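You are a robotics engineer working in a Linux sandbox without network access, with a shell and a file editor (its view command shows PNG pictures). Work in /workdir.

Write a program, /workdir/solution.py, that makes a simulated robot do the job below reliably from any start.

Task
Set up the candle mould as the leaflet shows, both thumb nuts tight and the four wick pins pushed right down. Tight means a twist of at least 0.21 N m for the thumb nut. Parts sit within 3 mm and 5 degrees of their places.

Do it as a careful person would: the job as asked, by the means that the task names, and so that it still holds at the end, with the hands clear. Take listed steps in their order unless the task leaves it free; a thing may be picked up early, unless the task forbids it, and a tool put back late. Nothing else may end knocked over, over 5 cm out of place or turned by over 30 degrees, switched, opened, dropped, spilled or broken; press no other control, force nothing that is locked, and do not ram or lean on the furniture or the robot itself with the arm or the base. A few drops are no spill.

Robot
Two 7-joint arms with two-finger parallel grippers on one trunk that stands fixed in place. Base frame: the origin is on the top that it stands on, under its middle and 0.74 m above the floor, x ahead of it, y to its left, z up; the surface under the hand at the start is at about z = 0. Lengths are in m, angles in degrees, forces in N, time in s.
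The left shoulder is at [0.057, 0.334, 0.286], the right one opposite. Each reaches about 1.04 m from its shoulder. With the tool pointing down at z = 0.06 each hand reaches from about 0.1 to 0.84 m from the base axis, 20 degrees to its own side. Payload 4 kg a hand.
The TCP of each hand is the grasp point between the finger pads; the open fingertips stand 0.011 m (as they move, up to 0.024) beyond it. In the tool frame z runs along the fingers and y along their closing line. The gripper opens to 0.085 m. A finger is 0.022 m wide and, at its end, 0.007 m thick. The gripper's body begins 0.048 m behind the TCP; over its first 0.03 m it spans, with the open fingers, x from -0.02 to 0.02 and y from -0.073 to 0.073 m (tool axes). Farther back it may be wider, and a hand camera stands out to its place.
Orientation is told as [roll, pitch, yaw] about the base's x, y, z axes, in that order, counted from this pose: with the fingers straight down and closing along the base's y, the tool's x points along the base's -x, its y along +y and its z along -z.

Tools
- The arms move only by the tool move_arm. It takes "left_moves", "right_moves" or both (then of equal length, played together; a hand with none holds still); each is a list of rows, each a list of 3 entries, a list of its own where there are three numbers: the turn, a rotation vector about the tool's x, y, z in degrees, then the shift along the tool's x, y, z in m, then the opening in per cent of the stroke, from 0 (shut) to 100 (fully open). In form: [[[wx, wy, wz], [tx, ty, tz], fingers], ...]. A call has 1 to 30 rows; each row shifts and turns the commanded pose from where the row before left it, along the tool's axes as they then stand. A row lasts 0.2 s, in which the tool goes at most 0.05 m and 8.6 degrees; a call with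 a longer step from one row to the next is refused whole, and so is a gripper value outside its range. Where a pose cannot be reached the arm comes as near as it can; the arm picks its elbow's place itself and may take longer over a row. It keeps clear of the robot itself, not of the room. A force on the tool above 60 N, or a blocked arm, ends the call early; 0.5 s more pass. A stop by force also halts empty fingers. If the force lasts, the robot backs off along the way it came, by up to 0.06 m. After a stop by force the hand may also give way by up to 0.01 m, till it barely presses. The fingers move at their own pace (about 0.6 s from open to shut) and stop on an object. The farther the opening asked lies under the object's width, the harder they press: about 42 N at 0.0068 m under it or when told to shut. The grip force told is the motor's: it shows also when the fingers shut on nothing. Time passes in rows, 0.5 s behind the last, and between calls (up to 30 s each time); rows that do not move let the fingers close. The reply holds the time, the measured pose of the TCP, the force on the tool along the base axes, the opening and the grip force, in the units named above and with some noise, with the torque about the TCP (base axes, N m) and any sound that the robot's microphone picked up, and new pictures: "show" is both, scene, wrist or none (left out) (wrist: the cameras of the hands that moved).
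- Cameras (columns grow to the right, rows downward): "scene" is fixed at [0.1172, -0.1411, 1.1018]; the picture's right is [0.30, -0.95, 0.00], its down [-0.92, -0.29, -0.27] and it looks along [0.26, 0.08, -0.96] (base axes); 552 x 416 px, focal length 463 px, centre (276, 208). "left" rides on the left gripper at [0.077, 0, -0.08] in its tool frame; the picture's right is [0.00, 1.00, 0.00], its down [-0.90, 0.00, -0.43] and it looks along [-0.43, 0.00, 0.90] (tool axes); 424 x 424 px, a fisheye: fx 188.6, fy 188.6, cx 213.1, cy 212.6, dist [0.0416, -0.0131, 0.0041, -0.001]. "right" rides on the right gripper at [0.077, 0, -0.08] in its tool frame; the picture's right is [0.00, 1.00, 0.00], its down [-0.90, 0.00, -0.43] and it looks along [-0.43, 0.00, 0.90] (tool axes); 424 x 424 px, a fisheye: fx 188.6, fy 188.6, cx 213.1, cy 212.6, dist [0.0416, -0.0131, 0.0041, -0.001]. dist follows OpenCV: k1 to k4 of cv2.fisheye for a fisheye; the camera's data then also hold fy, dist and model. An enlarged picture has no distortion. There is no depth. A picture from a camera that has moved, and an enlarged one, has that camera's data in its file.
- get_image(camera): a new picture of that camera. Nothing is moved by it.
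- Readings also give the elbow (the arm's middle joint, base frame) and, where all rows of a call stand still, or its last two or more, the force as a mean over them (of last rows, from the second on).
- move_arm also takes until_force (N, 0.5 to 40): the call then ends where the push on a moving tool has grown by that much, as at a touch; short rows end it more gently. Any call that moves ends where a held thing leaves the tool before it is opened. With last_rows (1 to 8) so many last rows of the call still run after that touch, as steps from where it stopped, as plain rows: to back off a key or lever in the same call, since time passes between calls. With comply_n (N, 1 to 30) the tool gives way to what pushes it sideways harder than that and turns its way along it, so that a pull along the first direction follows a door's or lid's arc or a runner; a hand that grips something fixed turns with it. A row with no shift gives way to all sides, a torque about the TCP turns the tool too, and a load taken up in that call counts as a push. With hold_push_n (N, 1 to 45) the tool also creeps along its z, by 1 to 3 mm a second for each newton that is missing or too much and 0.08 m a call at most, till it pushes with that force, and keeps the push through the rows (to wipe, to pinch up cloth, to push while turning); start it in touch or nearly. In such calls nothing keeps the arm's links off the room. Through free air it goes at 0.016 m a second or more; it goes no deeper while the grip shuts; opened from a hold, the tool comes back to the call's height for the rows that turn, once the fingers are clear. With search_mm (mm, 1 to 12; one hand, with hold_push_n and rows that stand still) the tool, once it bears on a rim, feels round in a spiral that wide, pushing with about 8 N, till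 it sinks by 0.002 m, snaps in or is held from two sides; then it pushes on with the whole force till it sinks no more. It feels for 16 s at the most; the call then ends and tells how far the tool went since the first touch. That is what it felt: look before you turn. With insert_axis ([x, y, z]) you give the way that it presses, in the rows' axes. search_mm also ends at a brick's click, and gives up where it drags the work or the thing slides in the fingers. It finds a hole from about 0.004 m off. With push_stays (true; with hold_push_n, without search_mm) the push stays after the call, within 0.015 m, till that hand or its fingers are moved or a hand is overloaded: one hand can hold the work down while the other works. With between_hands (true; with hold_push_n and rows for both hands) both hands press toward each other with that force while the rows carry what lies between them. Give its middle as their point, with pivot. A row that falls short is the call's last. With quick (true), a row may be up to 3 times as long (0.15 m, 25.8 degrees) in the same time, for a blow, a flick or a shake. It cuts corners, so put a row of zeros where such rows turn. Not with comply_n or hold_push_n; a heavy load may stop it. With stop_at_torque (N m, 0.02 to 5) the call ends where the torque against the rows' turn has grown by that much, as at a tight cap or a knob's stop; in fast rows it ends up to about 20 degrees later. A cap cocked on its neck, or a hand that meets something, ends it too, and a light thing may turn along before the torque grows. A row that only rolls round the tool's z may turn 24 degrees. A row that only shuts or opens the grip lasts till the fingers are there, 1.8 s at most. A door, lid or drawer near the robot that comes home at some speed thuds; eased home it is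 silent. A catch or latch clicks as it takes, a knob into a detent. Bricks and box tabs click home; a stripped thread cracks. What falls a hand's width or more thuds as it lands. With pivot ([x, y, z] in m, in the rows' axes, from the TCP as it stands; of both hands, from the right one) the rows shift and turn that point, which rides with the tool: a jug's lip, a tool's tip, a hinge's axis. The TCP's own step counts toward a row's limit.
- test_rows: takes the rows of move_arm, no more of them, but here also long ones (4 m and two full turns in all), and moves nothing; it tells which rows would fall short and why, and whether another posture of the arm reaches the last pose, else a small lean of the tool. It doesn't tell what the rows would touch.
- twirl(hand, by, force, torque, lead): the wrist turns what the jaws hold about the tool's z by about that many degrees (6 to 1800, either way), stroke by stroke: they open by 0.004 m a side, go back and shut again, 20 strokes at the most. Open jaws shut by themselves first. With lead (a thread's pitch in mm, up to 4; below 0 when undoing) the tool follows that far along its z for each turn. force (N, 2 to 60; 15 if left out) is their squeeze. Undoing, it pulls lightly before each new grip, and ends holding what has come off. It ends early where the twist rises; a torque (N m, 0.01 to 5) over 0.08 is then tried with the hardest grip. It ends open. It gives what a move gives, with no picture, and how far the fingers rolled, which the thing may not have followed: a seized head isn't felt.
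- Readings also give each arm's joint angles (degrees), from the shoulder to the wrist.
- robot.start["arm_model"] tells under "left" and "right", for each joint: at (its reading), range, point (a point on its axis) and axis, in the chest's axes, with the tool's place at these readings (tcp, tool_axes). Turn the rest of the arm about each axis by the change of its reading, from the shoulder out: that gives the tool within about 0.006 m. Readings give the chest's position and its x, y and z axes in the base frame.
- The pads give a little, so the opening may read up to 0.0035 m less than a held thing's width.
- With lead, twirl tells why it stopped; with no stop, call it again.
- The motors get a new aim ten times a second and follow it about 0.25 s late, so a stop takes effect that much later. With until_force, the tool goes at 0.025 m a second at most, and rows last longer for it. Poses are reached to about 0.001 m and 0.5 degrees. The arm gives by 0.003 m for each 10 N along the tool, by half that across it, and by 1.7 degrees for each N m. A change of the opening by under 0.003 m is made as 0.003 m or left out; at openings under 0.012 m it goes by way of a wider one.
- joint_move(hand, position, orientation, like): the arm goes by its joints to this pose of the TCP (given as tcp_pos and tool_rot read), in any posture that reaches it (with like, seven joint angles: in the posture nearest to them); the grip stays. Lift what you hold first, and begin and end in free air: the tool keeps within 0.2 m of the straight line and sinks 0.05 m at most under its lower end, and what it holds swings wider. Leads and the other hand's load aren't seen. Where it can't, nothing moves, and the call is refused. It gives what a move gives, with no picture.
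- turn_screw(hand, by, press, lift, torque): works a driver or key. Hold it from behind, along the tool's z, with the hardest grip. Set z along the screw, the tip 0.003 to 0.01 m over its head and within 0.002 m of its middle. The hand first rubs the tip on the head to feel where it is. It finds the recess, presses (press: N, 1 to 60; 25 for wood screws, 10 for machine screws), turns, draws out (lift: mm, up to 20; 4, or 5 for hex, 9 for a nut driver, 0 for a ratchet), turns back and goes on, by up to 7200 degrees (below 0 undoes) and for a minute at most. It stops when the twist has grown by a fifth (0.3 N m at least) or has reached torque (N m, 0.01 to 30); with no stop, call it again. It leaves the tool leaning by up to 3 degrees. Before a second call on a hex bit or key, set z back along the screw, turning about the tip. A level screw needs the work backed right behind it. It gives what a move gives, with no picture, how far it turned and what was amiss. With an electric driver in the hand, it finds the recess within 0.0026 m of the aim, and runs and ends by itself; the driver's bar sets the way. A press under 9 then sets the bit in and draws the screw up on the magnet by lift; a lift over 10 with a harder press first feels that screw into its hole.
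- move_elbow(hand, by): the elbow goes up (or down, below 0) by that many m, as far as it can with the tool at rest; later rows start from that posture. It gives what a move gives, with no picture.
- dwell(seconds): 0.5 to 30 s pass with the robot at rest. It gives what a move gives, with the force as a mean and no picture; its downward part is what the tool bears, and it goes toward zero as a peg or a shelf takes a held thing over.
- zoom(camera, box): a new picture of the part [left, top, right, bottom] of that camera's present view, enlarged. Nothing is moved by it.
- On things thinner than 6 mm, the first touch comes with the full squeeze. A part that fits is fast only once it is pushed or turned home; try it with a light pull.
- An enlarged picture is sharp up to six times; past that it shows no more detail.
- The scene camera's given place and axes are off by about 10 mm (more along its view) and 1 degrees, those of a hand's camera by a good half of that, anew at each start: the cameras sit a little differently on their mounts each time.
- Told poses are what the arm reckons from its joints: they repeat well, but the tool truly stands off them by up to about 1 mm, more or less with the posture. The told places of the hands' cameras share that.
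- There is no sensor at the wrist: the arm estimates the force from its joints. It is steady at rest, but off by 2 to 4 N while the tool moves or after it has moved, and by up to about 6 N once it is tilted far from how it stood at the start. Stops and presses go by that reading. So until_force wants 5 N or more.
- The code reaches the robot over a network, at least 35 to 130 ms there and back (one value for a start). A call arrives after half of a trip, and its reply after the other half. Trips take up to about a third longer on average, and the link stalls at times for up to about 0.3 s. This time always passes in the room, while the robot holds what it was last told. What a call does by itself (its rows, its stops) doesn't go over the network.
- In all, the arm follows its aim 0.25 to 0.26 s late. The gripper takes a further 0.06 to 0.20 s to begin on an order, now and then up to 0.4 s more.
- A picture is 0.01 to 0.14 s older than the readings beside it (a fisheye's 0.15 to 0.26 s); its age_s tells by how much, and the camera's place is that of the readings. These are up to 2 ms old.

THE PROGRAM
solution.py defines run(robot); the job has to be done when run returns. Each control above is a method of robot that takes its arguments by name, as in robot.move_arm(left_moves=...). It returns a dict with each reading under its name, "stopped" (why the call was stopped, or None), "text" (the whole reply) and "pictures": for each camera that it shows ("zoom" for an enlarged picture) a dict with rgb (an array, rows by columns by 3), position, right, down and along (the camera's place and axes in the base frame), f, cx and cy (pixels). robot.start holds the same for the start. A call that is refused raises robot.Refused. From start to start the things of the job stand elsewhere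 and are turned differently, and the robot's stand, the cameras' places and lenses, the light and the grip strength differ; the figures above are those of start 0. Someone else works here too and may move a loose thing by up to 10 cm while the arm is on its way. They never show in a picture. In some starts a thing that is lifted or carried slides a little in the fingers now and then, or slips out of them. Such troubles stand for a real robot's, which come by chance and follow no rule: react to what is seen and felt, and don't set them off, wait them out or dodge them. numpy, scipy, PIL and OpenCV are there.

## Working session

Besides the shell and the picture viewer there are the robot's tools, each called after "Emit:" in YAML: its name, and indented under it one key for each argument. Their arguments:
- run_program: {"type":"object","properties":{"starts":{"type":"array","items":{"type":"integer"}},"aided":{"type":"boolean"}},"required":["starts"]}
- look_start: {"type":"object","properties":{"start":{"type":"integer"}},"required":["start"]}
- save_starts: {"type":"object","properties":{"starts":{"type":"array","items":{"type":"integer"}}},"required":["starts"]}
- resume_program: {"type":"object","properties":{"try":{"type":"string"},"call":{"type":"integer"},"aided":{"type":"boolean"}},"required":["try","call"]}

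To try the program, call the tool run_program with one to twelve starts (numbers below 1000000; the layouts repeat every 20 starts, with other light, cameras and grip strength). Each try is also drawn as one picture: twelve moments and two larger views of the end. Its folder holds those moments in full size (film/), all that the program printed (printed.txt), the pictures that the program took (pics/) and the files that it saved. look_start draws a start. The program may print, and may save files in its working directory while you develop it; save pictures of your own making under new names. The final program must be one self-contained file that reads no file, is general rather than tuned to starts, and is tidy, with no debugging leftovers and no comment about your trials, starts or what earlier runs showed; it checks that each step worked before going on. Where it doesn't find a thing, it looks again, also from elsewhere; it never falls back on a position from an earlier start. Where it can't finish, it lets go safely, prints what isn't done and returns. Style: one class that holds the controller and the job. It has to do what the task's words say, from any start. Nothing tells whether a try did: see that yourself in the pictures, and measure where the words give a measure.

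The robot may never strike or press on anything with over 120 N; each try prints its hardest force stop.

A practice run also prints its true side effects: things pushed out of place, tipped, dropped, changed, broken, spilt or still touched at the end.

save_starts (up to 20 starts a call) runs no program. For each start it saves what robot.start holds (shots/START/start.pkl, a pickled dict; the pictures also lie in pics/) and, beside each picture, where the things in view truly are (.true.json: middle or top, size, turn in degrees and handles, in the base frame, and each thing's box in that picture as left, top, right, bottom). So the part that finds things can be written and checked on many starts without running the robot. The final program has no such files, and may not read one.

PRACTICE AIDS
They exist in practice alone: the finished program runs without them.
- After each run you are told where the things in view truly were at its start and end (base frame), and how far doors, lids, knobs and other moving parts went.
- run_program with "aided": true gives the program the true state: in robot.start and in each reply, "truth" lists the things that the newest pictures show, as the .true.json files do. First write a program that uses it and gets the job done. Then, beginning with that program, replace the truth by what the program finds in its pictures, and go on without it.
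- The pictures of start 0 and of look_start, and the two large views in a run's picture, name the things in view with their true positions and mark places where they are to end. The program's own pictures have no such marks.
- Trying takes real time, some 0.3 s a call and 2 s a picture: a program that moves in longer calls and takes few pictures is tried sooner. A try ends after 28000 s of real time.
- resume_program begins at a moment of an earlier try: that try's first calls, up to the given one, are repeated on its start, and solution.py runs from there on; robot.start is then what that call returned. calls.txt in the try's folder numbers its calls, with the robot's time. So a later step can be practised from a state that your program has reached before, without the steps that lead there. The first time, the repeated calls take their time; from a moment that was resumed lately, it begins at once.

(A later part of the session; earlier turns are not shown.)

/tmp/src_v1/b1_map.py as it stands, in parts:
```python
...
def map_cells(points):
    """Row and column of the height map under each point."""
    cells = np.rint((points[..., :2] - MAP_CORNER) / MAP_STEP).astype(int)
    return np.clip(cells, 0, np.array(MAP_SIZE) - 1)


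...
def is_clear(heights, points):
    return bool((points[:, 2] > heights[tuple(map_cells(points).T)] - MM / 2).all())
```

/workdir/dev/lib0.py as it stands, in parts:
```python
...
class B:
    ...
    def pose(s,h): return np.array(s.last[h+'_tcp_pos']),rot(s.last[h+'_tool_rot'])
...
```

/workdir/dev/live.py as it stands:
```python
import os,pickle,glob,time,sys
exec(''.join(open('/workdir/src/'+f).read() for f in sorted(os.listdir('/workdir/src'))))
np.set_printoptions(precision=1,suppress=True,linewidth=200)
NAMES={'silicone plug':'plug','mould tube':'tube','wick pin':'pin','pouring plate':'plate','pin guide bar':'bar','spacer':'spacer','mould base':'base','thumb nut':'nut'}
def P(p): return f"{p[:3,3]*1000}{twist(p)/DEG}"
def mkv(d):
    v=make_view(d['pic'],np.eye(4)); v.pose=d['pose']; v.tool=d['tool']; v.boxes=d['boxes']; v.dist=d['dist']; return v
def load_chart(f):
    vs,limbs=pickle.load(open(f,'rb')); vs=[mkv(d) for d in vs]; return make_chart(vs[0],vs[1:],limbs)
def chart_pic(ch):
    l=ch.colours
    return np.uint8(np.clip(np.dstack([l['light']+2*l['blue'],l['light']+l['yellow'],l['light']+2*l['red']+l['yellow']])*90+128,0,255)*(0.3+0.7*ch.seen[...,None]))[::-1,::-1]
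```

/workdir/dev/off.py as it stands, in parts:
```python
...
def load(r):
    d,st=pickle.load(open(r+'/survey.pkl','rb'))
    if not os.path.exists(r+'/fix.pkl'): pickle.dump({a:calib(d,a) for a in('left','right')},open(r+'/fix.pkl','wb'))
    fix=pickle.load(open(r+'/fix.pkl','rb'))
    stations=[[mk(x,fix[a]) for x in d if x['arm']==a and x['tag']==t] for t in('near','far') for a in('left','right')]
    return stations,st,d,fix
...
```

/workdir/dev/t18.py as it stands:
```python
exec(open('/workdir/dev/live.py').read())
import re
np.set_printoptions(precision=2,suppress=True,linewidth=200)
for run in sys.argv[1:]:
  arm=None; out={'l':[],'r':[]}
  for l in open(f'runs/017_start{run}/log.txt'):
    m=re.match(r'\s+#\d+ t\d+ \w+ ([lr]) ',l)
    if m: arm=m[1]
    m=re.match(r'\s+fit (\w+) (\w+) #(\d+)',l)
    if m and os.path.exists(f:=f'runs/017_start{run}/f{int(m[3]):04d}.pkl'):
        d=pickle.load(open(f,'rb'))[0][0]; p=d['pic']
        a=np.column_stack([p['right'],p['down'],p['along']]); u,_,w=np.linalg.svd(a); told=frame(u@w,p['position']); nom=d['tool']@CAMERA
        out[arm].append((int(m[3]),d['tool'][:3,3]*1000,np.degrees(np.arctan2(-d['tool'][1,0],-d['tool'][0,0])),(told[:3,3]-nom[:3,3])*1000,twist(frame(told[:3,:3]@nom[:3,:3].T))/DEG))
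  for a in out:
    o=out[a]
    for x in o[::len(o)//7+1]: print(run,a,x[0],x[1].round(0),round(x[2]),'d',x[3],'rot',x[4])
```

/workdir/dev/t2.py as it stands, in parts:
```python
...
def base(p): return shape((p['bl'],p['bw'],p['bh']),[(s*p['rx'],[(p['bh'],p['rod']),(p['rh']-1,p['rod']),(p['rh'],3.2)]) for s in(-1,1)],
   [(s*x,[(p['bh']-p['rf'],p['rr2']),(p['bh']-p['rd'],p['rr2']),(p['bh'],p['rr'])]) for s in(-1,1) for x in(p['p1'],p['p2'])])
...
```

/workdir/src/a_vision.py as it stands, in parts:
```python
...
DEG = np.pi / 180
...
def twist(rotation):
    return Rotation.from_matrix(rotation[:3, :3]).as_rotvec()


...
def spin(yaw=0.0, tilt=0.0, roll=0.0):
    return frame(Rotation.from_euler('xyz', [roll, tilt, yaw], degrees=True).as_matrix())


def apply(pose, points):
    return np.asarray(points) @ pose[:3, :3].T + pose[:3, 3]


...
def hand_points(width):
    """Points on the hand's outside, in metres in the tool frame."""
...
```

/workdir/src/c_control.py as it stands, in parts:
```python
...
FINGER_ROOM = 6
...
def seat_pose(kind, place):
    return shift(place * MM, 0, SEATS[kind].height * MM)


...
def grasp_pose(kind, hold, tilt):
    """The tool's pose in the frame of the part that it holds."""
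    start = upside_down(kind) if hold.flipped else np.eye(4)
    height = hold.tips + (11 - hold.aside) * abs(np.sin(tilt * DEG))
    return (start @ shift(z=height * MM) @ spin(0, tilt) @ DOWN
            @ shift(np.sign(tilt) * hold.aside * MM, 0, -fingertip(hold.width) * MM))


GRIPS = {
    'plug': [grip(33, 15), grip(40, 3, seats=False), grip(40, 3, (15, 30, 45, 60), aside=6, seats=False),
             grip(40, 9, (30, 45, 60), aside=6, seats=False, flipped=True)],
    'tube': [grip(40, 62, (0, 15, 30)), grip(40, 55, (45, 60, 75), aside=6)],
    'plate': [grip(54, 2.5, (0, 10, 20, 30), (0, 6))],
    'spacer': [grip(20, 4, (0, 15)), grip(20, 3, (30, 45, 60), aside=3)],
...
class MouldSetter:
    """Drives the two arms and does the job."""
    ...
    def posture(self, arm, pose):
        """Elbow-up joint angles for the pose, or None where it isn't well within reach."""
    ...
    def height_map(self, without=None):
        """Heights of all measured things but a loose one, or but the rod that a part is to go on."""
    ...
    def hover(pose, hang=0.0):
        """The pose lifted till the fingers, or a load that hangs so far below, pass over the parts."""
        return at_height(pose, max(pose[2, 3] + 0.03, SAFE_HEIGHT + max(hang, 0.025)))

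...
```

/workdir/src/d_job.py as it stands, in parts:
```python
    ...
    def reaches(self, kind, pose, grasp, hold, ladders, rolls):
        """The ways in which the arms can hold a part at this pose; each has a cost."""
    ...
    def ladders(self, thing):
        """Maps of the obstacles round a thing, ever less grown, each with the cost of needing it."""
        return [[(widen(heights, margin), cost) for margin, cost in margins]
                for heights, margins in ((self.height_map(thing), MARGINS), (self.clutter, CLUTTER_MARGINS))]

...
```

```bash
cd /workdir && for r in 122 126 128; do echo ==== $r; grep -n -E '!!|take_stock|REFUSED|first_look|calibrate|=====' runs/017_start$r/log.txt | cut -c1-420 | tail -22; done
```

```text
==== 122
7:  calibrate 14s 0.94 [ -3.5  -2.  -19.7][ 0.1 -0.1 -0.5]
12:  calibrate 14s 0.93 [ 0.2 -2.6 18.7][ 0.  -0.5 -0.6]
13:  first_look 68s [475.2  50.7   0. ][0. 0. 0.]
21:  take_stock 118s 4 charts True base [394.6  28.2   0.1][-0.   0.  87.3] pla[ 97.  -71.6]1.93 bar[476.   50.5]1.85 pin[ 442.3 -308.1]1.78 pin[ 443.  -192.3]1.74 pin[ 442.  -269.4]1.74 pin[192.5 234.1]1.65 tub[150.6 164.8]1.90 tub[378.3 291.5]1.87 tub[460.6 402.5]1.81 tub[484.2 277.1]1.72 plu[207.8 252.3]1.80 plu[210.3 400.2]1.62 plu[308.6 415.7]1.55 plu[576. 296.]1.50 nut[ 215.2 -173.6]1.98 nut[ 280.8 -245.7]1.97 
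24:!! install: Trouble no plug can be reached
38:!! install: Trouble no plug can be reached
52:!! install: Trouble no plug can be reached
66:!! install: Trouble no plug can be reached
==== 126
7:  calibrate 12s 0.94 [ 3.6 -2.7 10.3][ 0.2 -0.3  0.6]
12:  calibrate 15s 0.92 [ -2.4   0.4 -10.7][ 0.4 -0.1 -0.7]
13:  first_look 75s [461.3 103.5   0. ][ 0.   0.  -3.3]
21:  take_stock 139s 4 charts False base [354.1 138.1   0. ][-0.   0.  87.3] pla[254.9 100.2]1.86 bar[461.7 103.8]1.89 pin[ 441.1 -220.8]1.82 pin[ 441.1 -181.9]1.81 pin[ 441.  -259.6]1.75 pin[ 441.2 -143. ]1.58 tub[372.4 465.5]1.94 tub[224.7 406. ]1.83 tub[383.9 363.1]1.79 tub[482.4 334.9]1.73 plu[274.7 340.2]1.73 plu[557.1 424.7]1.43 plu[114.1 229.6]1.36 nut[ 356.5 -157.3]2.00 nut[372.7 -63.8]1.92 spa[ 208.7 -334.6]
25:  take_stock 24s 5 charts True base [354.1 138.1   0. ][-0.   0.  87.4] pla[254.9 100.2]2.11 bar[461.7 103.8]2.14 pin[ 441.1 -220.8]2.07 pin[ 441.1 -181.9]2.06 pin[ 441.  -259.6]2.00 pin[ 441.2 -143. ]1.83 tub[372.4 465.9]2.21 tub[224.7 406. ]2.08 tub[484.8 334. ]2.02 tub[384.5 363.2]2.01 plu[274.6 339. ]2.04 plu[557.  424.6]1.76 plu[145.  385.9]1.72 plu[114.1 229.6]1.61 nut[ 356.5 -157.3]2.25 nut[372.7 -63.8]2.17
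58:  install 156s =========== plug -90 done at call 103, t 234, real 1035
62:      REFUSED joint_move joint_move was refused: it found no way there; nothing moved
63:!! fetch: Trouble joint_move was refused: it found no way there; nothing moved
64:!! install: Trouble joint_move was refused: it found no way there; nothing moved
76:  take_stock 20s 4 charts True base [354.2 137.7   0. ][ 0.  -0.  87.3] pla[254.4  98. ]2.12 bar[461.2 103.6]2.06 pin[ 441.3 -143.1]2.08 pin[ 441.4 -180.8]1.86 pin[ 441.5 -219.5]1.70 pin[ 442.  -258.8]1.60 tub[224.7 406. ]2.09 tub[372.8 465.2]2.09 tub[482.5 335.4]2.08 tub[384.1 363.7]2.03 plu[145.  383.9]1.85 plu[276.6 335.5]1.84 plu[114.4 230.3]1.82 nut[ 356.5 -157.9]2.17 nut[372.7 -63.6]2.13 spa[ 209.  -334.6]1.
98:!! install: Trouble the plug has slipped out
111:  take_stock 16s 4 charts False base [354.  137.6   0. ][ 0.  -0.  87.3] pla[254.3  99.6]2.11 bar[461.1 103.9]2.04 pin[ 441.1 -143.1]2.15 pin[ 441.2 -181. ]1.91 pin[ 441.2 -219.6]1.72 tub[372.8 465.5]2.14 tub[224.8 406.2]2.10 tub[482.4 335.3]2.06 tub[383.9 363.7]2.05 plu[274.4 340.1]2.06 plu[145.8 379. ]1.64 plu[160.  183.7]1.62 nut[ 356.6 -157.7]2.20 nut[372.9 -63.6]2.12 spa[ 239.2 -258.1]2.01 spa[ 208.8 -334.4]
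115:  take_stock 18s 5 charts True base [354.  137.6   0. ][ 0.  -0.  87.3] pla[254.3  99.6]2.11 bar[461.1 103.9]2.04 pin[ 441.1 -143.1]2.15 pin[ 441.2 -181. ]1.91 pin[ 441.2 -219.6]1.72 pin[618. 198.]1.21 tub[372.4 466.2]2.17 tub[224.8 406.2]2.10 tub[384.3 363.3]2.00 tub[485.1 334. ]1.98 plu[274.7 338.7]2.00 plu[160.  183.7]1.88 plu[147.  384.5]1.84 nut[ 356.6 -157.7]2.20 nut[372.9 -63.6]2.12 spa[ 239.2 -258.1]2.01 
149:  install 198s =========== plug -30 done at call 253, t 697, real 1761
207:  install 268s =========== plug 30 done at call 302, t 831, real 2029
231:!! install: Trouble no plug can be reached
244:  take_stock 12s 4 charts True base [354.  137.7   0. ][-0.  -0.  87.3] pla[254.3  99.6]2.11 bar[461.  103.7]2.06 pin[ 441.1 -143. ]2.06 pin[ 441.1 -180.9]1.95 pin[ 441.1 -219.5]1.72 pin[ 441.8 -258.9]1.26 tub[372.9 465.4]2.13 tub[224.8 406.2]2.10 tub[482.3 335.3]2.06 tub[384.7 363. ]2.02 plu[145.5 383.4]1.72 nut[ 356.6 -157.9]2.22 nut[373.  -63.8]2.10 spa[ 208.9 -334.6]2.00 spa[ 239.6 -258. ]1.90
268:!! install: Trouble no plug can be reached
==== 128
12:  calibrate 15s 0.92 [-0.3 -0.9  3.5][ 0.5 -0.4  0.6]
13:  first_look 72s [465.8  52.5   0. ][0.  0.  3.9]
21:  take_stock 362s 4 charts False base [374.   82.4   0. ][-0.   0.  94.5] pla[221.8  85.3]1.95 bar[466.4  53. ]1.81 pin[ 441.6 -269.5]1.81 pin[ 443.4 -230.7]1.75 pin[ 441.6 -308.6]1.74 pin[ 441.8 -192.2]1.74 tub[316.9 398.6]1.89 tub[463.9 319.7]1.81 tub[235.2 404.9]1.77 tub[602.1 363.8]1.54 plu[184.4 283. ]1.91 plu[380.5 305.5]1.85 plu[481.1 451.9]1.63 plu[399.5 472.5]1.50 nut[ 213.8 -167.8]1.97 nut[ 309.  -120.9]
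25:  take_stock 22s 5 charts False base [374.   82.4   0. ][-0.   0.  94.5] pla[221.8  83.7]2.21 bar[466.4  53. ]2.06 pin[ 441.6 -269.5]2.06 pin[ 443.4 -230.7]2.00 pin[ 441.6 -308.6]1.99 pin[ 441.8 -192.2]1.99 tub[316.3 398.2]2.12 tub[235.2 404.9]2.02 tub[462.9 320.5]2.02 tub[602.  363.6]1.85 plu[183.3 279.7]2.05 plu[481.1 451.5]2.03 plu[380.4 304.6]2.01 plu[396. 470.]1.75 nut[ 213.8 -167.8]2.22 nut[ 309.  -120.9]2.1
29:  take_stock 20s 6 charts True base [374.2  82.6   0. ][-0.   0.  94.5] pla[221.8  85.3]2.20 bar[466.6  52.5]2.07 pin[ 441.5 -269.9]2.06 pin[ 441.6 -308.6]1.99 pin[ 443.3 -230.7]1.99 pin[ 441.7 -192.3]1.98 tub[316.3 398.1]2.12 tub[235.2 404.9]2.02 tub[462.8 320.1]1.99 tub[601.6 364.3]1.94 plu[183.3 279.7]2.05 plu[380.7 304.9]2.05 plu[481.1 451.5]2.03 plu[396. 470.]1.75 nut[ 213.6 -168.4]2.19 nut[ 309.2 -121.1]2.03
63:  install 157s =========== plug -90 done at call 114, t 230, real 1060
71:!! fetch: Trouble the plug is not where it was
72:!! install: Trouble the plug is not where it was
86:  take_stock 18s 4 charts True base [374.5  82.9   0. ][-0.  0. 94.] pla[222.1  85.2]2.23 bar[466.   52.4]1.99 pin[ 442.  -191.6]2.00 pin[ 442.  -230.4]1.97 pin[ 442.2 -268.8]1.74 pin[ 443.1 -308.2]1.50 tub[316.1 398.3]2.11 tub[234.8 404.8]2.06 tub[464.2 320.5]2.00 tub[601.2 363. ]1.78 plu[399.4 470.5]2.08 plu[183.1 279.2]1.88 plu[424.8 398.6]1.84 nut[ 214.1 -167.4]2.19 nut[ 309.6 -120.1]2.18 spa[ 176.  -300.5]1.9
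118:  install 144s =========== plug -30 done at call 197, t 446, real 1384
151:  install 143s =========== plug 30 done at call 228, t 521, real 1527
189:  install 187s =========== plug 90 done at call 262, t 616, real 1714
226:  install 199s =========== tube -90 done at call 297, t 706, real 1914
261:  install 162s =========== tube -30 done at call 330, t 779, real 2076
297:  install 140s =========== tube 30 done at call 364, t 857, real 2216
329:  install 157s =========== tube 90 done at call 394, t 925, real 2373
349:!! aim: Trouble there is no free way for the left arm
350:!! install: Trouble there is no free way for the left arm
356:!! aim: Trouble there is no free way for the left arm
357:!! install: Trouble there is no free way for the left arm
363:!! aim: Trouble there is no free way for the left arm
364:!! install: Trouble there is no free way for the left arm
```

```bash
cd /workdir && cat dev/t14.py dev/t15.py dev/t16.py dev/t9.py; ls runs/017_start122 | head -50; ls runs/017_start128 | grep -v '^f0'
```

```text
import sys
exec(open('dev/t15.py').read().split("if __name__")[0])
np.set_printoptions(precision=2,suppress=True)
ALL='20 21 24 29 34 35 36 37 38 39 13 t7'.split()
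for n in (ALL[int(sys.argv[1])::2] if len(sys.argv[1])==1 else sys.argv[1:]):
    s,C=setup(n); s.base=shift(*s.base[:2,3])@spin(np.degrees(np.arctan2(s.base[1,0],s.base[0,0])))
    for t in s.loose: t.pose=above_table(t.kind,t.pose)
    out=n; t0=time.time(); J={a.name:s.posture(a,s.home(a)) for a in s.arms}; s.joints=lambda a:J[a.name]
    for kind,S in SEATS.items():
        out+=' | '+kind[:3]
        for x in S.places:
            seat=shift(x*MM,0,S.height*MM); things=[t for t in s.loose if t.kind==kind]
            try: p=s.choose(things,s.base@seat); tag='T'*(p.spot is not None)
            except Trouble: p=None
            if p is None: out+=f' NONE{things[0].pose[:2,3]}'; th=things[0]
            else: out+=f" {tag}{p.arm.name[0]}{p.cost:.0f}"+(f"/{lean(p.grasp@DOWN):.0f}" if lean(p.grasp@DOWN)>1 else '')+(f"{p.thing.pose[:2,3]}" if tag=='C' or p.cost>11 else ''); th=p.thing; J[p.arm.name]=p.put.joints
            s.loose=[t for t in s.loose if t is not th]; s.built.append((kind,seat))
    print(out,f'{time.time()-t0:.0f}s',flush=True)
# why does a pick fail: python dev/t15.py NN kind x y
import os,pickle,glob,time,sys
exec(''.join(open('src/'+f).read() for f in sorted(os.listdir('src'))))
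NAMES={'silicone plug':'plug','mould tube':'tube','wick pin':'pin','pouring plate':'plate','pin guide bar':'bar','spacer':'spacer','mould base':'base','thumb nut':'nut'}
def setup(n):
    C,st=pickle.load(open('/tmp/chart_'+n+'.pkl','rb'))
    class R: start=st
    s=MouldSetter(R); known,s.leaflet,s.wall=pickle.load(open('/tmp/found_'+n+'.pkl','rb'))
    T=[Bag(kind=NAMES[t['name']],pose=shift(t['centre'][0],t['centre'][1],t['foot_top_z'][0])@spin(t['yaw'])) for t in st['truth'] if t['name'] in NAMES]
    known=[t for t in known if t.kind not in('pin','plug','tube') ]+[t for t in T if t.kind in('pin','plug','tube') or t.kind=='plate' and n=='29']
    s.base=known[0].pose; s.loose=known[1:]; s.bench=frame(s.wall[:3,:3],[t for t in known if t.kind=='bar'][0].pose[:3,3]*(1,1,0))
    s.clutter=clutter_heights(C,[body_points(f,p) for f,p in s.scene()]+s.stand()+[body_points(LEAFLET,s.leaflet)])
    for pin in [t for t in known if t.kind=='pin']:
        rack = norm(MAP_POINTS[..., :2] - pin.pose[:2, 3], axis=2) < 0.05; s.clutter[rack] = np.minimum(s.clutter[rack], 0.07)
    return s,C
def pic(s,C,x,y,R=90):
    h=s.height_map(); r,c=map_cells(np.array([x,y,0]))
    a=cv2.applyColorMap(np.uint8(np.clip(h/0.3,0,1)**.5*255),cv2.COLORMAP_JET); a[s.clutter>0]=a[s.clutter>0]//2+100
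    ch=min(C,key=lambda k:norm(k.eye[:2]-(x,y))); l=ch.colours
    g=np.uint8(np.clip(np.dstack([l['light']+2*l['blue'],l['light']+l['yellow'],l['light']+2*l['red']+l['yellow']])*90+128,0,255)*ch.seen[...,None])
    return np.vstack([cv2.resize(im[r-R:r+R,c-R:c+R][::-1,::-1],(280,280),interpolation=cv2.INTER_NEAREST) for im in(a,g)])
if __name__=='__main__':
    ims=[]
    for spec in sys.argv[1:]:
        n,x,y=spec.split(','); s,C=setup(n); ims.append(pic(s,C,float(x),float(y)))
    cv2.imwrite('v/a.png',np.hstack(ims))
exec(open('/workdir/dev/live.py').read())
def data(r):
    f=f'/tmp/drop{r}.pkl'
    if not os.path.exists(f):
        cs=sorted(glob.glob(f'runs/016_start{r}/chart*')); ss=sorted(glob.glob(f'runs/016_start{r}/state*'))
        pickle.dump(([load_chart(c) for c in cs[:4]],[load_chart(c) for c in cs[-7:]],pickle.load(open(ss[0],'rb')),pickle.load(open(ss[1],'rb')),pickle.load(open(f'runs/016_start{r}/start.pkl','rb')),pickle.load(open(f'runs/016_start{r}/truth.pkl','rb'))),open(f,'wb'))
    old,new,s0,s1,st,T=pickle.load(open(f,'rb'))
    class R: start=st
    s=MouldSetter(R); s1.pop('arms'); s.__dict__.update(s1); s.clutter=s.clutter.astype(np.float32)
    return s,old,new,s0,T
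if __name__=='__main__':
  ims=[]
  for r in (106,110):
    s,old,new,s0,T=data(r); new=[new[k] for k in (0,4,5,1)]
    outl=[body_points(f,p) for f,p in s.scene()]+s.stand()+[body_points(LEAFLET,s.leaflet)]
    c=clutter_heights(new,outl)
    im=cv2.applyColorMap(np.uint8(np.clip(s.height_map()/0.3,0,1)**.5*255),cv2.COLORMAP_BONE); im[c>0]=(0,0,255); im[s.clutter>0,1]=200
    crop=lambda a:a[200:650,200:830][::-1,::-1]
    ims.append(np.hstack([crop(im),crop(chart_pic(new[0])[::-1,::-1])]))
  cv2.imwrite('v/a.png',np.vstack(ims))
exec(open('dev/off.py').read())
N=dict(base=1,plate=1,bar=1,pin=4,tube=4,plug=4,nut=2,spacer=2)
for r in RUNS[int(sys.argv[1])::2]:
    C,st=cached(r); T=truth_things(st); t1=time.time(); out='== '+r[-2:]; known=[]
    for kind in LOOKS:
        c=find_things(C,kind,9,known,[]); known+=c[:N[kind]]
        def mark(x):
            e=min([apart(x.pose,t.pose) for t in T if t.kind==kind]+[1])
            return f"{x.evidence*100:.0f}"+(f"*{e*1000:.0f}" if e<.015 else '')
        out+=' '.join(['',kind[:3]]+[mark(x) for x in c])+' |'
    L,W=find_furniture(C,[t for t in known if t.kind=='pin']); bar=[t for t in T if t.kind=='bar'][0]
    m=measure([c.whole for c in C],[(LEAFLET,np.eye(4))],L,(1,1,.1,.01,.01,.1)).match
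    print(out[:24],(L[:2,3]-bar.pose[:2,3])*1000,round(twist(L)[2]/DEG,1),round(m,2),'wall',round(apply(inv(W),bar.pose[:3,3])[0]*1000),round(twist(W)[2]/DEG,1),f'{time.time()-t1:.0f}s')
    pickle.dump((known,L,W),open('/tmp/found_'+r[-2:]+'.pkl','wb'))
calls.txt
chart0031.pkl
chart0038.pkl
chart0050.pkl
chart0062.pkl
film
film.png
log.txt
pics
printed.txt
solution.py
start.pkl
state0062.pkl
state0073.pkl
state0084.pkl
state0095.pkl
calls.txt
chart0031.pkl
chart0038.pkl
chart0050.pkl
chart0062.pkl
chart0072.pkl
chart0082.pkl
chart0133.pkl
chart0145.pkl
chart0155.pkl
chart0167.pkl
film
film.png
log.txt
pics
printed.txt
solution.py
start.pkl
state0082.pkl
state0114.pkl
state0167.pkl
state0197.pkl
state0228.pkl
state0262.pkl
state0297.pkl
state0330.pkl
state0364.pkl
state0394.pkl
state0415.pkl
state0420.pkl
```

```bash
cd /workdir && cat >> dev/live.py <<'E'
def load_state(run,n=None):
    d0=f'/workdir/runs/{run}/'; fs=sorted(glob.glob(d0+'state*.pkl')); f=fs[-1] if n is None else d0+f'state{n:04d}.pkl'
    d=pickle.load(open(f,'rb')); st=pickle.load(open(d0+'start.pkl','rb'))
    class R: start=st
    s=MouldSetter(R)
    for a,x in zip(s.arms,d.pop('arms')): a.fix,a.parked,a.opening,a.held=x[:4]
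    s.__dict__.update(d); s.clutter=s.clutter.astype(np.float32); return s
def map_pic(s,x0=-.05,x1=.75,y0=-.65,y1=.65):
    im=cv2.applyColorMap(np.uint8(np.clip(s.height_map()/0.3,0,1)**.5*255),cv2.COLORMAP_BONE)
    c=s.clutter>0; im[c,2]=np.uint8(np.clip(100+s.clutter[c]/.29*155,0,255)); im[c,0]//=2
    (r0,c0),(r1,c1)=map_cells(np.array([[x0,y0,0],[x1,y1,0]]))
    return im[r0:r1,c0:c1][::-1,::-1]
def crop(im,x0=-.05,x1=.75,y0=-.65,y1=.65):
    (r0,c0),(r1,c1)=map_cells(np.array([[x0,y0,0],[x1,y1,0]])); return im[::-1,::-1][r0:r1,c0:c1][::-1,::-1]
E
cat > /tmp/a.py <<'E'
exec(open('/workdir/dev/live.py').read())
ims=[]
for run,n,c in(('017_start122',62,31),('017_start126',None,31),('017_start128',None,31)):
    s=load_state(run,n); print(run,P(s.leaflet),P(s.wall),P(s.bench))
    ims.append(np.hstack([map_pic(s),crop(chart_pic(load_chart(sorted(glob.glob(f'runs/{run}/chart*'))[0])))]))
cv2.imwrite('v/a.png',np.vstack(ims))
E
python /tmp/a.py; sed -n 335,352p runs/017_start128/log.txt | cut -c1-250
```

```text
017_start122 [302.4 133.9   0. ][ 0.   0.  19.1] [456.8 187.3   0. ][ 0.   0.  21.6] [475.2  50.7   0. ][ 0.   0.  21.6]
017_start126 [534.7 104.4   0. ][-0.  -0.  -0.2] [763.9 103.5   0. ][-0. -0.  0.] [461.3 103.5   0. ][-0. -0.  0.]
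017_start128 [528.8  81.   -0. ][0.  0.  3.4] [757.9  94.6  -0. ][-0.   0.   0.8] [465.8  52.5   0. ][-0.   0.   0.8]
  plan 1s left cost 3.6 pick 0.0 put 1.0 w54 tilt 10 plate at [301.  390.2   0. ]
  plan 1s left cost 17.8 pick 15.0 put 0.0 w54 tilt 10 plate at [222.1  85.2   9. ]
      #395 t934 move_ l  [370.9 165.  224.2] [ -0.3 -15.  114.3] F[-0.4  0.  -0.2] T[ -7   8 -18] w65.9 g0 
      #396 t938 joint l  [121.3 275.3 407.6] [-5.4 -7.5 96.4] F[ 0.4 -0.6 -0.6] T[3 3 5] w65.9 g0 
      #397 t942 joint l  [217.1  85.6 224.7] [-10.2  -0.8  78. ] F[ 0.  -0.8  0.9] T[-18  -1   5] w65.9 g0 
    fit locate plate #399 [-1.4  0.8 -2.7][0.9 0.4 0.4] m0.89 n1497
      #402 t950 move_ l  [218.4  84.9 225. ] [-9.4  0.1 78. ] F[-0.5 -0.4  1. ] T[ -7   1 -15] w65.9 g0 
      #403 t958 move_ l until=9 [216.5  85.6  67.9] [-8.8  0.  77.9] F[-0.3 -0.3  1.1] T[ -6   3 -10] w65.9 g0 
    fit locate plate #404 [ 0.1 -0.   0.2][ 0.3  0.  -0. ] m0.98 n1077
      #407 t965 move_ l until=9 [217.6  84.6  28.7] [-9.3 -0.1 77.9] F[ 0.2 -0.8  1.9] T[-7 27 12] w65.9 g0 
      #408 t968 move_ l  [217.9  84.7  28.7] [-9.3 -0.1 77.9] F[ 1. -1.  2.] T[15 13  6] w54.8 g42 
      #409 t970 move_ l  [218.1  84.6  48.5] [-9.2 -0.1 77.9] F[ 0.3 -0.6 -4.8] T[-22  25  -9] w54.8 g42 
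      #410 t972 move_ l  [218.2  85.2 227.6] [-9.1 -0.1 77.9] F[-0.4 -0.7 -3.7] T[-2  7  7] w54.8 g42 
  fetch 79s None
!! aim: Trouble there is no free way for the left arm
!! install: Trouble there is no free way for the left arm
      #411 t974 move_ r  [  65.3 -595.2  420.1] [  -0.2    0.2 -178.9] F[ 2.1 -0.9  0. ] T[30 24  3] w84.8 g0 
      #412 t976 move_ r  [  65.3 -595.2  420.1] [  -0.2    0.2 -178.9] F[ 2.2 -0.7  0.4] T[27 26  3] w84.8 g0 
```

View /workdir/v/a.png

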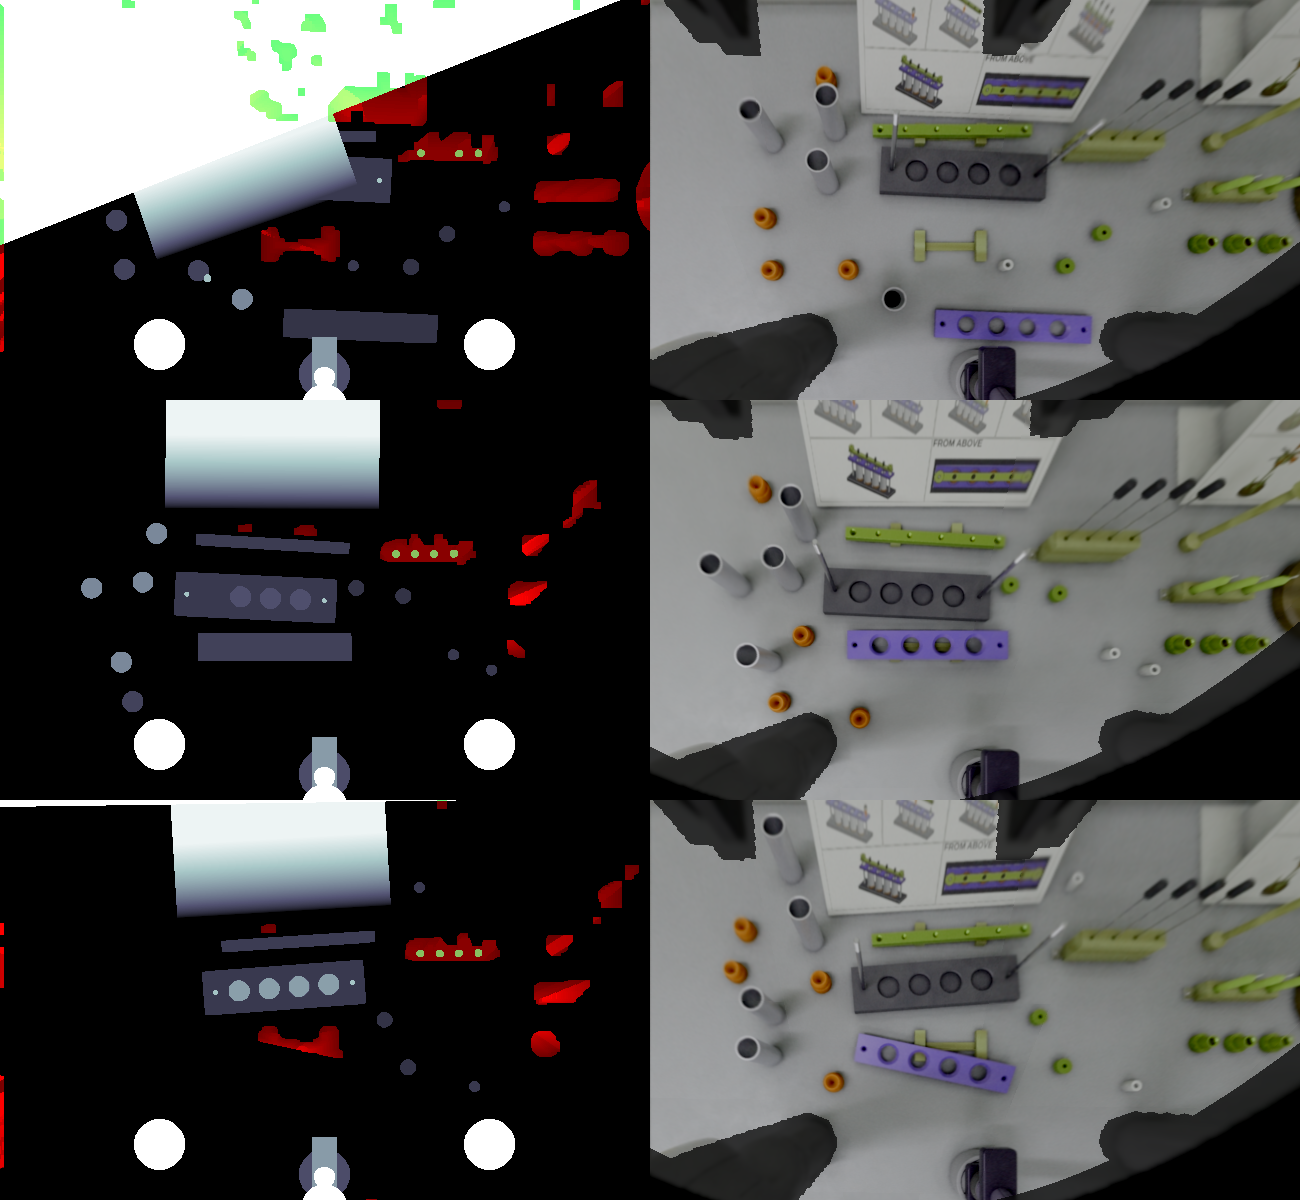

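```bash
cd /workdir && sed -n 208,231p runs/017_start126/log.txt | cut -c1-200; sed -n 56,63p runs/017_start126/log.txt | cut -c1-200; grep -n -B1 -A1 'joint_move' runs/017_start126/calls.txt | sed -n 1,0p; sed -n 100,108p runs/017_start126/calls.txt | cut -c1-400
cat > /tmp/a.py <<'E'
exec(open('/workdir/dev/live.py').read())
s=load_state('017_start126')
th=[t for t in s.loose if t.kind=='plug'][0]; print(P(th.pose))
for a in s.arms: print(np.degrees(a.limits).round(0).tolist(), a.points[:2])
lad=s.ladders(th)
for hold in GRIPS['plug'][:3]:
  for tilt in hold.tilts:
    for sg in {tilt,-tilt}:
      g=grasp_pose('plug',hold,sg)
      w=s.reaches('plug',th.pose,g,hold,lad,(0,))
      n={a.name:[y for y in range(0,360,10) if s.posture(a,th.pose@spin(y)@g) is not None] for a in s.arms}
      print(hold.width,sg,[(x.arm.name[0],round(twist(x.turned)[2]/DEG),x.cost) for x in w],n)
E
python /tmp/a.py
```

```text
  plan 1s None
  plan 1s right cost 14.0 pick 1.0 put 12.0 w33 tilt 0 plug at [141.3 243.5   0. ]
  plan 2s None
  plan 1s None
  plan 1s left cost 13.3 pick 0.0 put 12.0 w33 tilt 0 plug at [261.3 483.5   0. ]
  plan 2s None
  plan 1s right cost 12.4 pick 0.0 put 12.0 w33 tilt 0 plug at [141.3 163.5   0. ]
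  plan 3s None
  plan 1s left cost 13.3 pick 0.0 put 12.0 w33 tilt 0 plug at [221.3 563.5   0. ]
  plan 2s None
  plan 1s left cost 13.3 pick 0.0 put 12.0 w33 tilt 0 plug at [461.3 443.5   0. ]
  plan 2s None
  plan 1s right cost 12.5 pick 0.0 put 12.0 w33 tilt 0 plug at [141.4  83.5   0. ]
  plan 3s None
  plan 1s left cost 13.3 pick 0.0 put 12.0 w33 tilt 0 plug at [301.3 563.5   0. ]
  plan 2s None
  plan 1s None
  plan 1s left cost 13.3 pick 0.0 put 12.0 w33 tilt 0 plug at [381.3 563.5   0. ]
  plan 2s None
  plan 1s left cost 13.3 pick 0.0 put 12.0 w33 tilt 0 plug at [541.3 403.5   0. ]
  plan 2s None
  plan 1s left cost 13.3 pick 0.0 put 12.0 w33 tilt 0 plug at [461.3 523.5   0. ]
  plan 2s None
!! install: Trouble no plug can be reached
      #102 t234 move_ l  [351.   48.8 224.8] [   0.1    0.5 -142.9] F[ 1.9  0.3 -1.5] T[ 9 26 -1] w42.0 g0 
    fit inspect plug #103 [-0.3  0.4  0.7][ 0.  -0.1  0. ] m0.85 n262
  install 156s =========== plug -90 done at call 103, t 234, real 1035
  plan 1s right cost 4.7 pick 2.5 put 0.0 w33 tilt 0 plug at [114.1 229.6   0. ]
      #104 t239 move_ r  [  48.1 -594.5  420.3] [ -0.1   0.2 176.7] F[ 0.9 -1.2 -0.4] T[36 31 12] w45.2 g0 
      #105 t249 joint l  [ 55.3 593.1 420.3] [   0.2    0.  -179.7] F[ 2.3 -0.2  0.8] T[ 13  45 -17] w42.0 g0 
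      REFUSED joint_move joint_move was refused: it found no way there; nothing moved
!! fetch: Trouble joint_move was refused: it found no way there; nothing moved
2-2 3.9 s move_arm
100 230.0 s move_arm
101 231.7 s move_arm
102 234.3 s move_arm
103 235.0 s zoom
104 238.8 s move_arm
105 249.1 s joint_move
106 250.9 s dwell
107 253.6 s move_arm
108 260.0 s joint_move
[145.5 383.4   0. ][-0.  0.  0.]
[[-175.0, 175.0], [-126.0, 126.0], [-175.0, 175.0], [2.0, 145.0], [-175.0, 175.0], [-117.0, 117.0], [-175.0, 175.0]] [[0.1 0.3 0.2]
 [0.1 0.3 0.3]]
[[-175.0, 175.0], [-126.0, 126.0], [-175.0, 175.0], [2.0, 145.0], [-175.0, 175.0], [-117.0, 117.0], [-175.0, 175.0]] [[ 0.1 -0.3  0.2]
 [ 0.1 -0.3  0.3]]
33 0 [] {'left': [], 'right': []}
40 0 [] {'left': [], 'right': []}
40 -15 [] {'left': [], 'right': [0, 10, 20, 30, 40, 50, 60, 70, 100, 110, 120, 130, 140, 150, 160]}
40 15 [] {'left': [], 'right': [180, 190, 200, 210, 220, 230, 240, 250, 260, 270, 280, 290, 300, 310, 320, 330, 340]}
40 -30 [] {'left': [190, 200, 210, 220, 230, 240], 'right': [10, 40, 50, 60, 70, 90, 100, 110, 120, 130, 140, 150, 160]}
40 30 [] {'left': [], 'right': [190, 220, 230, 240, 250, 260, 270, 280, 290, 300, 310, 320, 330, 340]}
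40 -45 [] {'left': [130, 140, 150, 160, 170, 180, 190, 200, 210, 220, 230, 240, 250, 260, 270, 280, 290], 'right': [110, 120, 130, 140, 150, 160]}
40 45 [] {'left': [], 'right': [290, 300, 310, 320, 330, 340]}
40 -60 [] {'left': [90, 100, 110, 120, 130, 140, 150, 160, 170, 180, 190, 200, 210, 220, 230, 240, 250, 260, 270, 280, 290, 300, 310, 320, 330], 'right': [120, 130, 140, 150, 160]}
40 60 [] {'left': [150, 270], 'right': [300, 310, 320, 330, 340]}
```

```bash
cd /workdir && grep -h -E 'plan .*w33' runs/017_start1{20,21,23,24,25,28,31}/log.txt | cut -c1-100 | awk '{print $3,$5,$7,$9}' | paste - - - - ; cat > /tmp/a.py <<'E'
exec(open('/workdir/dev/live.py').read())
s=load_state('017_start126'); print(P(s.base))
th=[t for t in s.loose if t.kind=='plug'][0]
lad=s.ladders(th)
hold=GRIPS['plug'][2]
opened = np.vstack([hand_points(hold.width), hand_points(hold.width + 2 * FINGER_ROOM)])
for sg in (15,30,-45,-60):
  g=grasp_pose('plug',hold,sg)
  for y in range(0,360,20):
    t=th.pose@spin(y)@g
    for a in s.arms:
      lo=s.posture(a,t); hi=s.posture(a,s.hover(t,g[2,3]))
      if lo is not None: print(sg,y,a.name,hi is not None and round(abs(hi-lo).max(),2),[next((c for gr,c in l if is_clear(gr,apply(t,opened))),99) for l in lad],end=' | ')
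  print()
goal=s.base@seat_pose('plug',90); lad=s.ladders(Bag(pose=goal)); hold=GRIPS['plug'][0]; g=grasp_pose('plug',hold,0)
opened = np.vstack([hand_points(hold.width), hand_points(hold.width + 2 * FINGER_ROOM)])
print([(y,[next((c for gr,c in l if is_clear(gr,apply(goal@spin(y)@g,opened))),99) for l in lad]) for y in range(0,360,10)])
E
python /tmp/a.py
```

```text
left 5.6 0.0 5.0	left 0.6 0.0 0.0	right 1.8 0.0 0.0	right 5.4 0.0 5.0
right 5.3 0.0 5.0	left 6.4 0.0 5.0	right 5.3 0.0 5.0	left 5.5 0.0 5.0
left 0.6 0.0 0.0	left 0.7 0.0 0.0	right 14.0 0.0 12.0	left 5.7 0.0 5.0
left 0.6 0.0 0.0	left 0.5 0.0 0.0	right 6.9 0.0 5.0	left 5.9 0.0 5.0
left 0.6 0.0 0.0	right 1.9 0.0 0.0	right 5.6 0.0 5.0	left 6.0 0.0 5.0
right 1.9 0.0 0.0	right 0.6 0.0 0.0	right 12.5 0.0 12.0	right 12.6 0.0 12.0
right 12.3 0.0 12.0	right 6.7 0.0 5.0	left 5.7 0.0 5.0	left 5.5 0.0 5.0
left 5.4 0.0 5.0	left 5.5 0.0 5.0	left 0.7 0.0 0.0	left 0.5 0.0 0.0
left 0.7 0.0 0.0	right 13.8 0.0 12.0	left 5.7 0.0 5.0	right 1.8 0.0 0.0
right 0.4 0.0 0.0	right 5.4 0.0 5.0		
[354.  137.7   0. ][-0.  -0.  87.3]
15 180 right False [99, 0.0] | 15 200 right False [99, 0.0] | 15 220 right 0.46 [99, 0.0] | 15 240 right 0.46 [99, 0.0] | 15 260 right 0.46 [99, 0.0] | 15 280 right 0.46 [99, 0.0] | 15 300 right 0.46 [99, 0.0] | 15 320 right False [99, 0.0] | 15 340 right False [99, 0.0] | 
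30 220 right False [99, 0.0] | 30 240 right 0.39 [99, 0.0] | 30 260 right 0.45 [99, 0.0] | 30 280 right 0.41 [99, 0.0] | 30 300 right 0.37 [99, 0.0] | 30 320 right 0.36 [99, 0.0] | 30 340 right False [99, 0.0] | 
-45 120 right 0.62 [99, 0.0] | -45 140 left 0.74 [99, 0.0] | -45 140 right 0.35 [99, 0.0] | -45 160 left 0.7 [99, 0.0] | -45 160 right False [99, 0.0] | -45 180 left 0.68 [99, 0.0] | -45 200 left 0.66 [99, 0.0] | -45 220 left 0.66 [99, 0.0] | -45 240 left 0.67 [99, 0.0] | -45 260 left 0.7 [99, 0.0] | -45 280 left 0.74 [99, 0.0] | 
-60 100 left 0.73 [99, 99] | -60 120 left 0.65 [99, 99] | -60 120 right 0.51 [99, 99] | -60 140 left 0.59 [99, 99] | -60 140 right 0.34 [99, 99] | -60 160 left 0.55 [99, 99] | -60 160 right 0.29 [99, 99] | -60 180 left 0.53 [99, 99] | -60 200 left 0.51 [99, 99] | -60 220 left 0.51 [99, 99] | -60 240 left 0.52 [99, 99] | -60 260 left 0.55 [99, 99] | -60 280 left 0.58 [99, 99] | -60 300 left 0.64 [99, 99] | -60 320 left 0.71 [99, 99] | 
[(0, [99, 0.0]), (10, [99, 0.0]), (20, [99, 0.0]), (30, [99, 0.0]), (40, [5.0, 0.0]), (50, [5.0, 0.0]), (60, [99, 0.0]), (70, [99, 0.0]), (80, [99, 0.0]), (90, [99, 0.0]), (100, [99, 0.0]), (110, [99, 0.0]), (120, [99, 0.0]), (130, [5.0, 0.0]), (140, [5.0, 0.0]), (150, [99, 0.0]), (160, [99, 0.0]), (170, [99, 0.0]), (180, [99, 0.0]), (190, [99, 0.0]), (200, [99, 0.0]), (210, [99, 0.0]), (220, [5.0, 0.0]), (230, [5.0, 0.0]), (240, [99, 0.0]), (250, [99, 0.0]), (260, [99, 0.0]), (270, [99, 0.0]), (280, [99, 0.0]), (290, [99, 0.0]), (300, [99, 0.0]), (310, [5.0, 0.0]), (320, [5.0, 0.0]), (330, [99, 0.0]), (340, [99, 0.0]), (350, [99, 0.0])]
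```

```bash
cd /workdir && python dev/t18.py 120 124 2>&1 | cut -c1-130; grep -c 'left the tool' runs/*/log.txt | grep -v ':0'; grep -h 'left the tool' runs/*/log.txt | cut -c1-220; cat runs/017_start126/printed.txt | head; python - <<'E'
import pickle,glob
d=pickle.load(open(sorted(glob.glob('/workdir/runs/017_start120/f0*.pkl'))[0],'rb'))
print({k:(v if k!='rgb' else v.shape) for k,v in d[0][0]['pic'].items()})
E
```

```text
120 l 77 [ 387. -130.  238.] 41 d [ 0.13 -0.29  0.43] rot [-0.12  0.05  0.05]
120 l 350 [286. -44. 245.] 92 d [ 0.16 -0.19  0.43] rot [-0.14  0.08  0.02]
120 l 409 [377.  92. 230.] 41 d [ 0.39 -0.13  0.42] rot [-0.14  0.13  0.02]
120 l 472 [ 389. -180.  229.] 122 d [0.08 0.3  0.43] rot [-0.15  0.01  0.01]
120 l 551 [382.  98. 225.] 81 d [ 0.11 -0.37 -0.34] rot [-0.1   0.11  0.06]
120 r 132 [199. 193.  64.] 0 d [ 0.66  0.52 -0.23] rot [-0.12  0.05  0.03]
120 r 253 [386. -70. 285.] 121 d [ 0.31  0.44 -0.07] rot [-0.16 -0.03  0.02]
120 r 557 [ 443. -294.  225.] -110 d [ 0.43  0.79 -0.2 ] rot [-0.08 -0.03  0.04]
120 r 578 [ 388. -129.  182.] -109 d [ 0.71  1.03 -0.33] rot [-0.09  0.08  0.04]
120 r 613 [387. -69. 182.] -108 d [ 0.68  0.54 -0.22] rot [-0.07  0.08  0.03]
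120 r 639 [385. -10. 323.] -109 d [0.93 0.9  0.  ] rot [-0.    0.03  0.01]
120 r 668 [384.  51. 362.] -109 d [ 0.88  0.47 -0.07] rot [ 0.01 -0.01  0.06]
124 l 88 [261. -68.  50.] 120 d [-0.57  0.15  0.67] rot [-0.06 -0.06 -0.  ]
124 l 290 [280.  46. 286.] 101 d [-0.2   0.08  0.66] rot [-0.   -0.02 -0.03]
124 l 323 [288. 101. 287.] 91 d [-0.18  0.5   0.46] rot [-0.04 -0.02 -0.01]
124 l 333 [289.  97. 118.] 90 d [-0.5   0.35  0.82] rot [-0.07 -0.03 -0.01]
124 l 358 [175.  40. 245.] 80 d [-0.1   0.34  0.73] rot [-0.07  0.04 -0.  ]
124 l 531 [175.  37. 245.] 81 d [-0.4   0.23  0.83] rot [-0.08  0.06 -0.01]
124 r 225 [258. -67. 285.] -69 d [-1.03 -0.36 -0.37] rot [0.02 0.04 0.08]
124 r 228 [260. -67. 152.] -69 d [-1.   -0.41  0.03] rot [ 0.03  0.04 -0.03]
runs/013_start100/log.txt:3
runs/017_start126/log.txt:1
      #171 t321 joint r  [293.3 126.2 238.6] [  0.2   0.  -45.4] F[-1.6 -0.5  2.4] w0.0 g28 stopped (right hand): the held thing left the tool; the commanded pose is now the measured one heard: thud
!! aim: Trouble the right arm was stopped on its way: stopped (right hand): the held thing left the tool; the commanded pose is now the measured one
!! install: Trouble the right arm was stopped on its way: stopped (right hand): the held thing left the tool; the commanded pose is now the measured one
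      #164 t417 joint r  [134.8 161.  231. ] [ -0.6 -14.6 167.7] F[ 0.1 -1.2 -1.6] T[ 8 15 -4] w0.0 g30 stopped (right hand): the held thing left the tool heard: thud
602, in run
    try: s.work()
         ~~~~~~^^
  File "solution.py", line 1499, in work
    self.build()
    ~~~~~~~~~~^^
  File "solution.py", line 1490, in build
    self.survey()
    ~~~~~~~~~~~^^
  File "solution.py", line 1611, in _survey
{'position': array([ 0.3289, -0.1814,  0.3185]), 'right': array([-0.6594,  0.7518, -0.0028]), 'down': array([0.6777, 0.5959, 0.4309]), 'along': array([ 0.3256,  0.2823, -0.9024]), 'f': 409.1, 'cx': 133.8, 'cy': 265.2, 'age_s': 0.174, 'rgb': (424, 424, 3)}
```

```bash
cd /workdir && cat dev/x_nut.py; grep -n -i 'twirl' runs/016_start118/log.txt | cut -c1-560
```

```text
def tighten(s,a,turned):
    s.lower(a,turned,14.5)
    held=a.held
    def H(): log('   H',(inv(s.base@turned)@s.tool(a)@held.in_hand)[:3,3]*1000,'T',[round(x,3) for x in s.now[a.name+'_wrist_torque']],'j7',s.now[a.name+'_joint angles'][6])
    H(); s.look_in_hand(a)
    if len(s.built)==12:
        for k in range(3):
            s.send(a,[((0,0,10*DEG),(0,0,0))]*4+[STILL]*2,hold_push_n=4); H()
    a.held=None
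    for k in range(7):
        r=s.call('twirl',hand=a.name,by=[360,720,1800,1800,720,360,360][k],force=20,torque=0.32,lead=1.25); H(); s.zoom(a,apply(s.base@turned,(0,0,0.012)),0.03)
        if k==0: log([x for x in r if not x.startswith(('left','right'))])
        if k>1 and 'rolled' in r['text'] and ('tight' in r['text'] or 'twist' in r['text']) and held.__dict__.setdefault('n',[]).append(1) is None and len(held.n)>1: break
    s.fingers(a,45)
MouldSetter.tighten=tighten
def drops(s):
    s.survey(s.first_look()); _state(s); rng=np.random.default_rng(int(os.getcwd()[-2:]) if os.getcwd()[-2:].isdigit() else 0)
    for kind in ('plug','tube','spacer','nut','pin','plug','tube','spacer','nut','pin','plug'):
        things=[t for t in s.loose if t.kind==kind]
        try:
            plan=s.plan(things,s.base@seat_pose(kind,SEATS[kind].places[1]),True); a=plan.arm
            if not s.fetch(plan): s.rise(a); continue
            s.look_in_hand(a); a.held=None
            here=s.tool(a); way=unit((s.base[:3,3]-here[:3,3]-(0.13,0,0))*(1,1,0))*0.03; way=here[:3,:3].T@way
            s.call('move_arm',**{a.name+'_moves':[[[0,0,0],way.tolist(),0 if k<2 else 70] for k in range(4)]}); a.opening=60
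            s.call('dwell',seconds=2); log('DROPPED',kind,s.tool(a)[:3,3]*1000)
        except Trouble:
            for a in s.arms: a.held=None; s.fingers(a,60); s.rise(a)
    L,R=s.arms; _state(s)
    for arm,x,y in [(L,-0.22,0.15),(L,-0.06,0.4),(L,-0.1,0.08),(L,-0.34,0),(R,-0.22,-0.15),(R,-0.06,-0.42),(R,0.02,-0.22)]:
        s.fingers(arm,85); s.go_and_chart(arm,x,y)
    for a in s.arms: s.park(a)
    r=s.robot.get_image(camera='scene'); pickle.dump(r['truth'],open('truth.pkl','wb'))
    for box in ([0,0,276,276],[276,0,552,276],[0,140,276,416],[276,140,552,416]): s.robot.zoom(camera='scene',box=box)
_run=run
def run(robot):
    log(os.getcwd())
    n=robot.start['truth']; base=[t for t in n if t['name']=='mould base'][0]['centre']
    if min(norm(np.array(base[:2])-p) for p in((.354,.138),(.356,.035)))>0.004: return _run(robot)
    pickle.dump({k:v for k,v in robot.start.items()},open('start.pkl','wb'))
    try: drops(MouldSetter(_Spy(robot)))
    except Exception: log(traceback.format_exc())
376:      #414 t755 twirl r by=360 force=20 torqu=0.32 lead=1.25 [357.2 -80.7 187.5] [ -1.5  -0.4 101.5] F[-1.4 -1.7 -1.2] w44.3 g0  fingers rolled: 360.0 strokes: 4
379:      #416 t817 twirl r by=720 force=20 torqu=0.32 lead=1.25 [357.3 -80.6 186.4] [ -1.3  -0.5 101.7] F[-1.  -1.  -1.2] w44.3 g0  fingers rolled: 720.0 strokes: 6
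381:      #418 t882 twirl r by=1800 force=20 torqu=0.32 lead=1.25 [357.  -80.3 184.4] [ 0.6 -1.2 -7.9] F[ 0.5 -0.1  0.1] w44.1 g0  fingers rolled: 830.0 strokes: 6
383:      #420 t923 twirl r by=1800 force=20 torqu=0.32 lead=1.25 [357.1 -79.9 184.2] [ -1.3   0.5 116. ] F[ 0.1 -1.4 -1.3] w44.1 g0 the twist at the wrist rose to the torque asked for fingers rolled: 271.0 strokes: 4
385:      #422 t935 twirl r by=720 force=20 torqu=0.32 lead=1.25 [357.3 -80.3 184.3] [ -1.5   0.6 104.6] F[-0.8 -0.9 -0.9] w44.7 g0 the twist at the wrist rose to the torque asked for fingers rolled: 3.0 strokes: 2
412:      #447 t997 twirl r by=360 force=20 torqu=0.32 lead=1.25 [351.  195.7 189.2] [-0.2 -0.8 62. ] F[-1.1 -0.8  0.2] w44.3 g0  fingers rolled: 360.0 strokes: 3
415:      #449 t1055 twirl r by=720 force=20 torqu=0.32 lead=1.25 [350.7 195.4 186.8] [-1.  -0.6 61.7] F[-2.2 -1.3 -0.1] w44.3 g0  fingers rolled: 720.0 strokes: 5
417:      #451 t1127 twirl r by=1800 force=20 torqu=0.32 lead=1.25 [351.  196.1 184.3] [-0.1  0.4 71.5] F[-0.6 -1.4 -0.1] w44.1 g0  fingers rolled: 890.0 strokes: 6
419:      #453 t1163 twirl r by=1800 force=20 torqu=0.32 lead=1.25 [350.9 195.6 183.4] [   0.5   -0.1 -126.1] F[-0.8 -1.6  0.6] w44.1 g0 the twist at the wrist rose to the torque asked for fingers rolled: 181.0 strokes: 4
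421:      #455 t1175 twirl r by=720 force=20 torqu=0.32 lead=1.25 [350.7 195.3 183.2] [   0.2   -0.2 -136.6] F[-2.7 -0.4 -0.3] w44.7 g0 the twist at the wrist rose to the torque asked for fingers rolled: 2.0 strokes: 2
```

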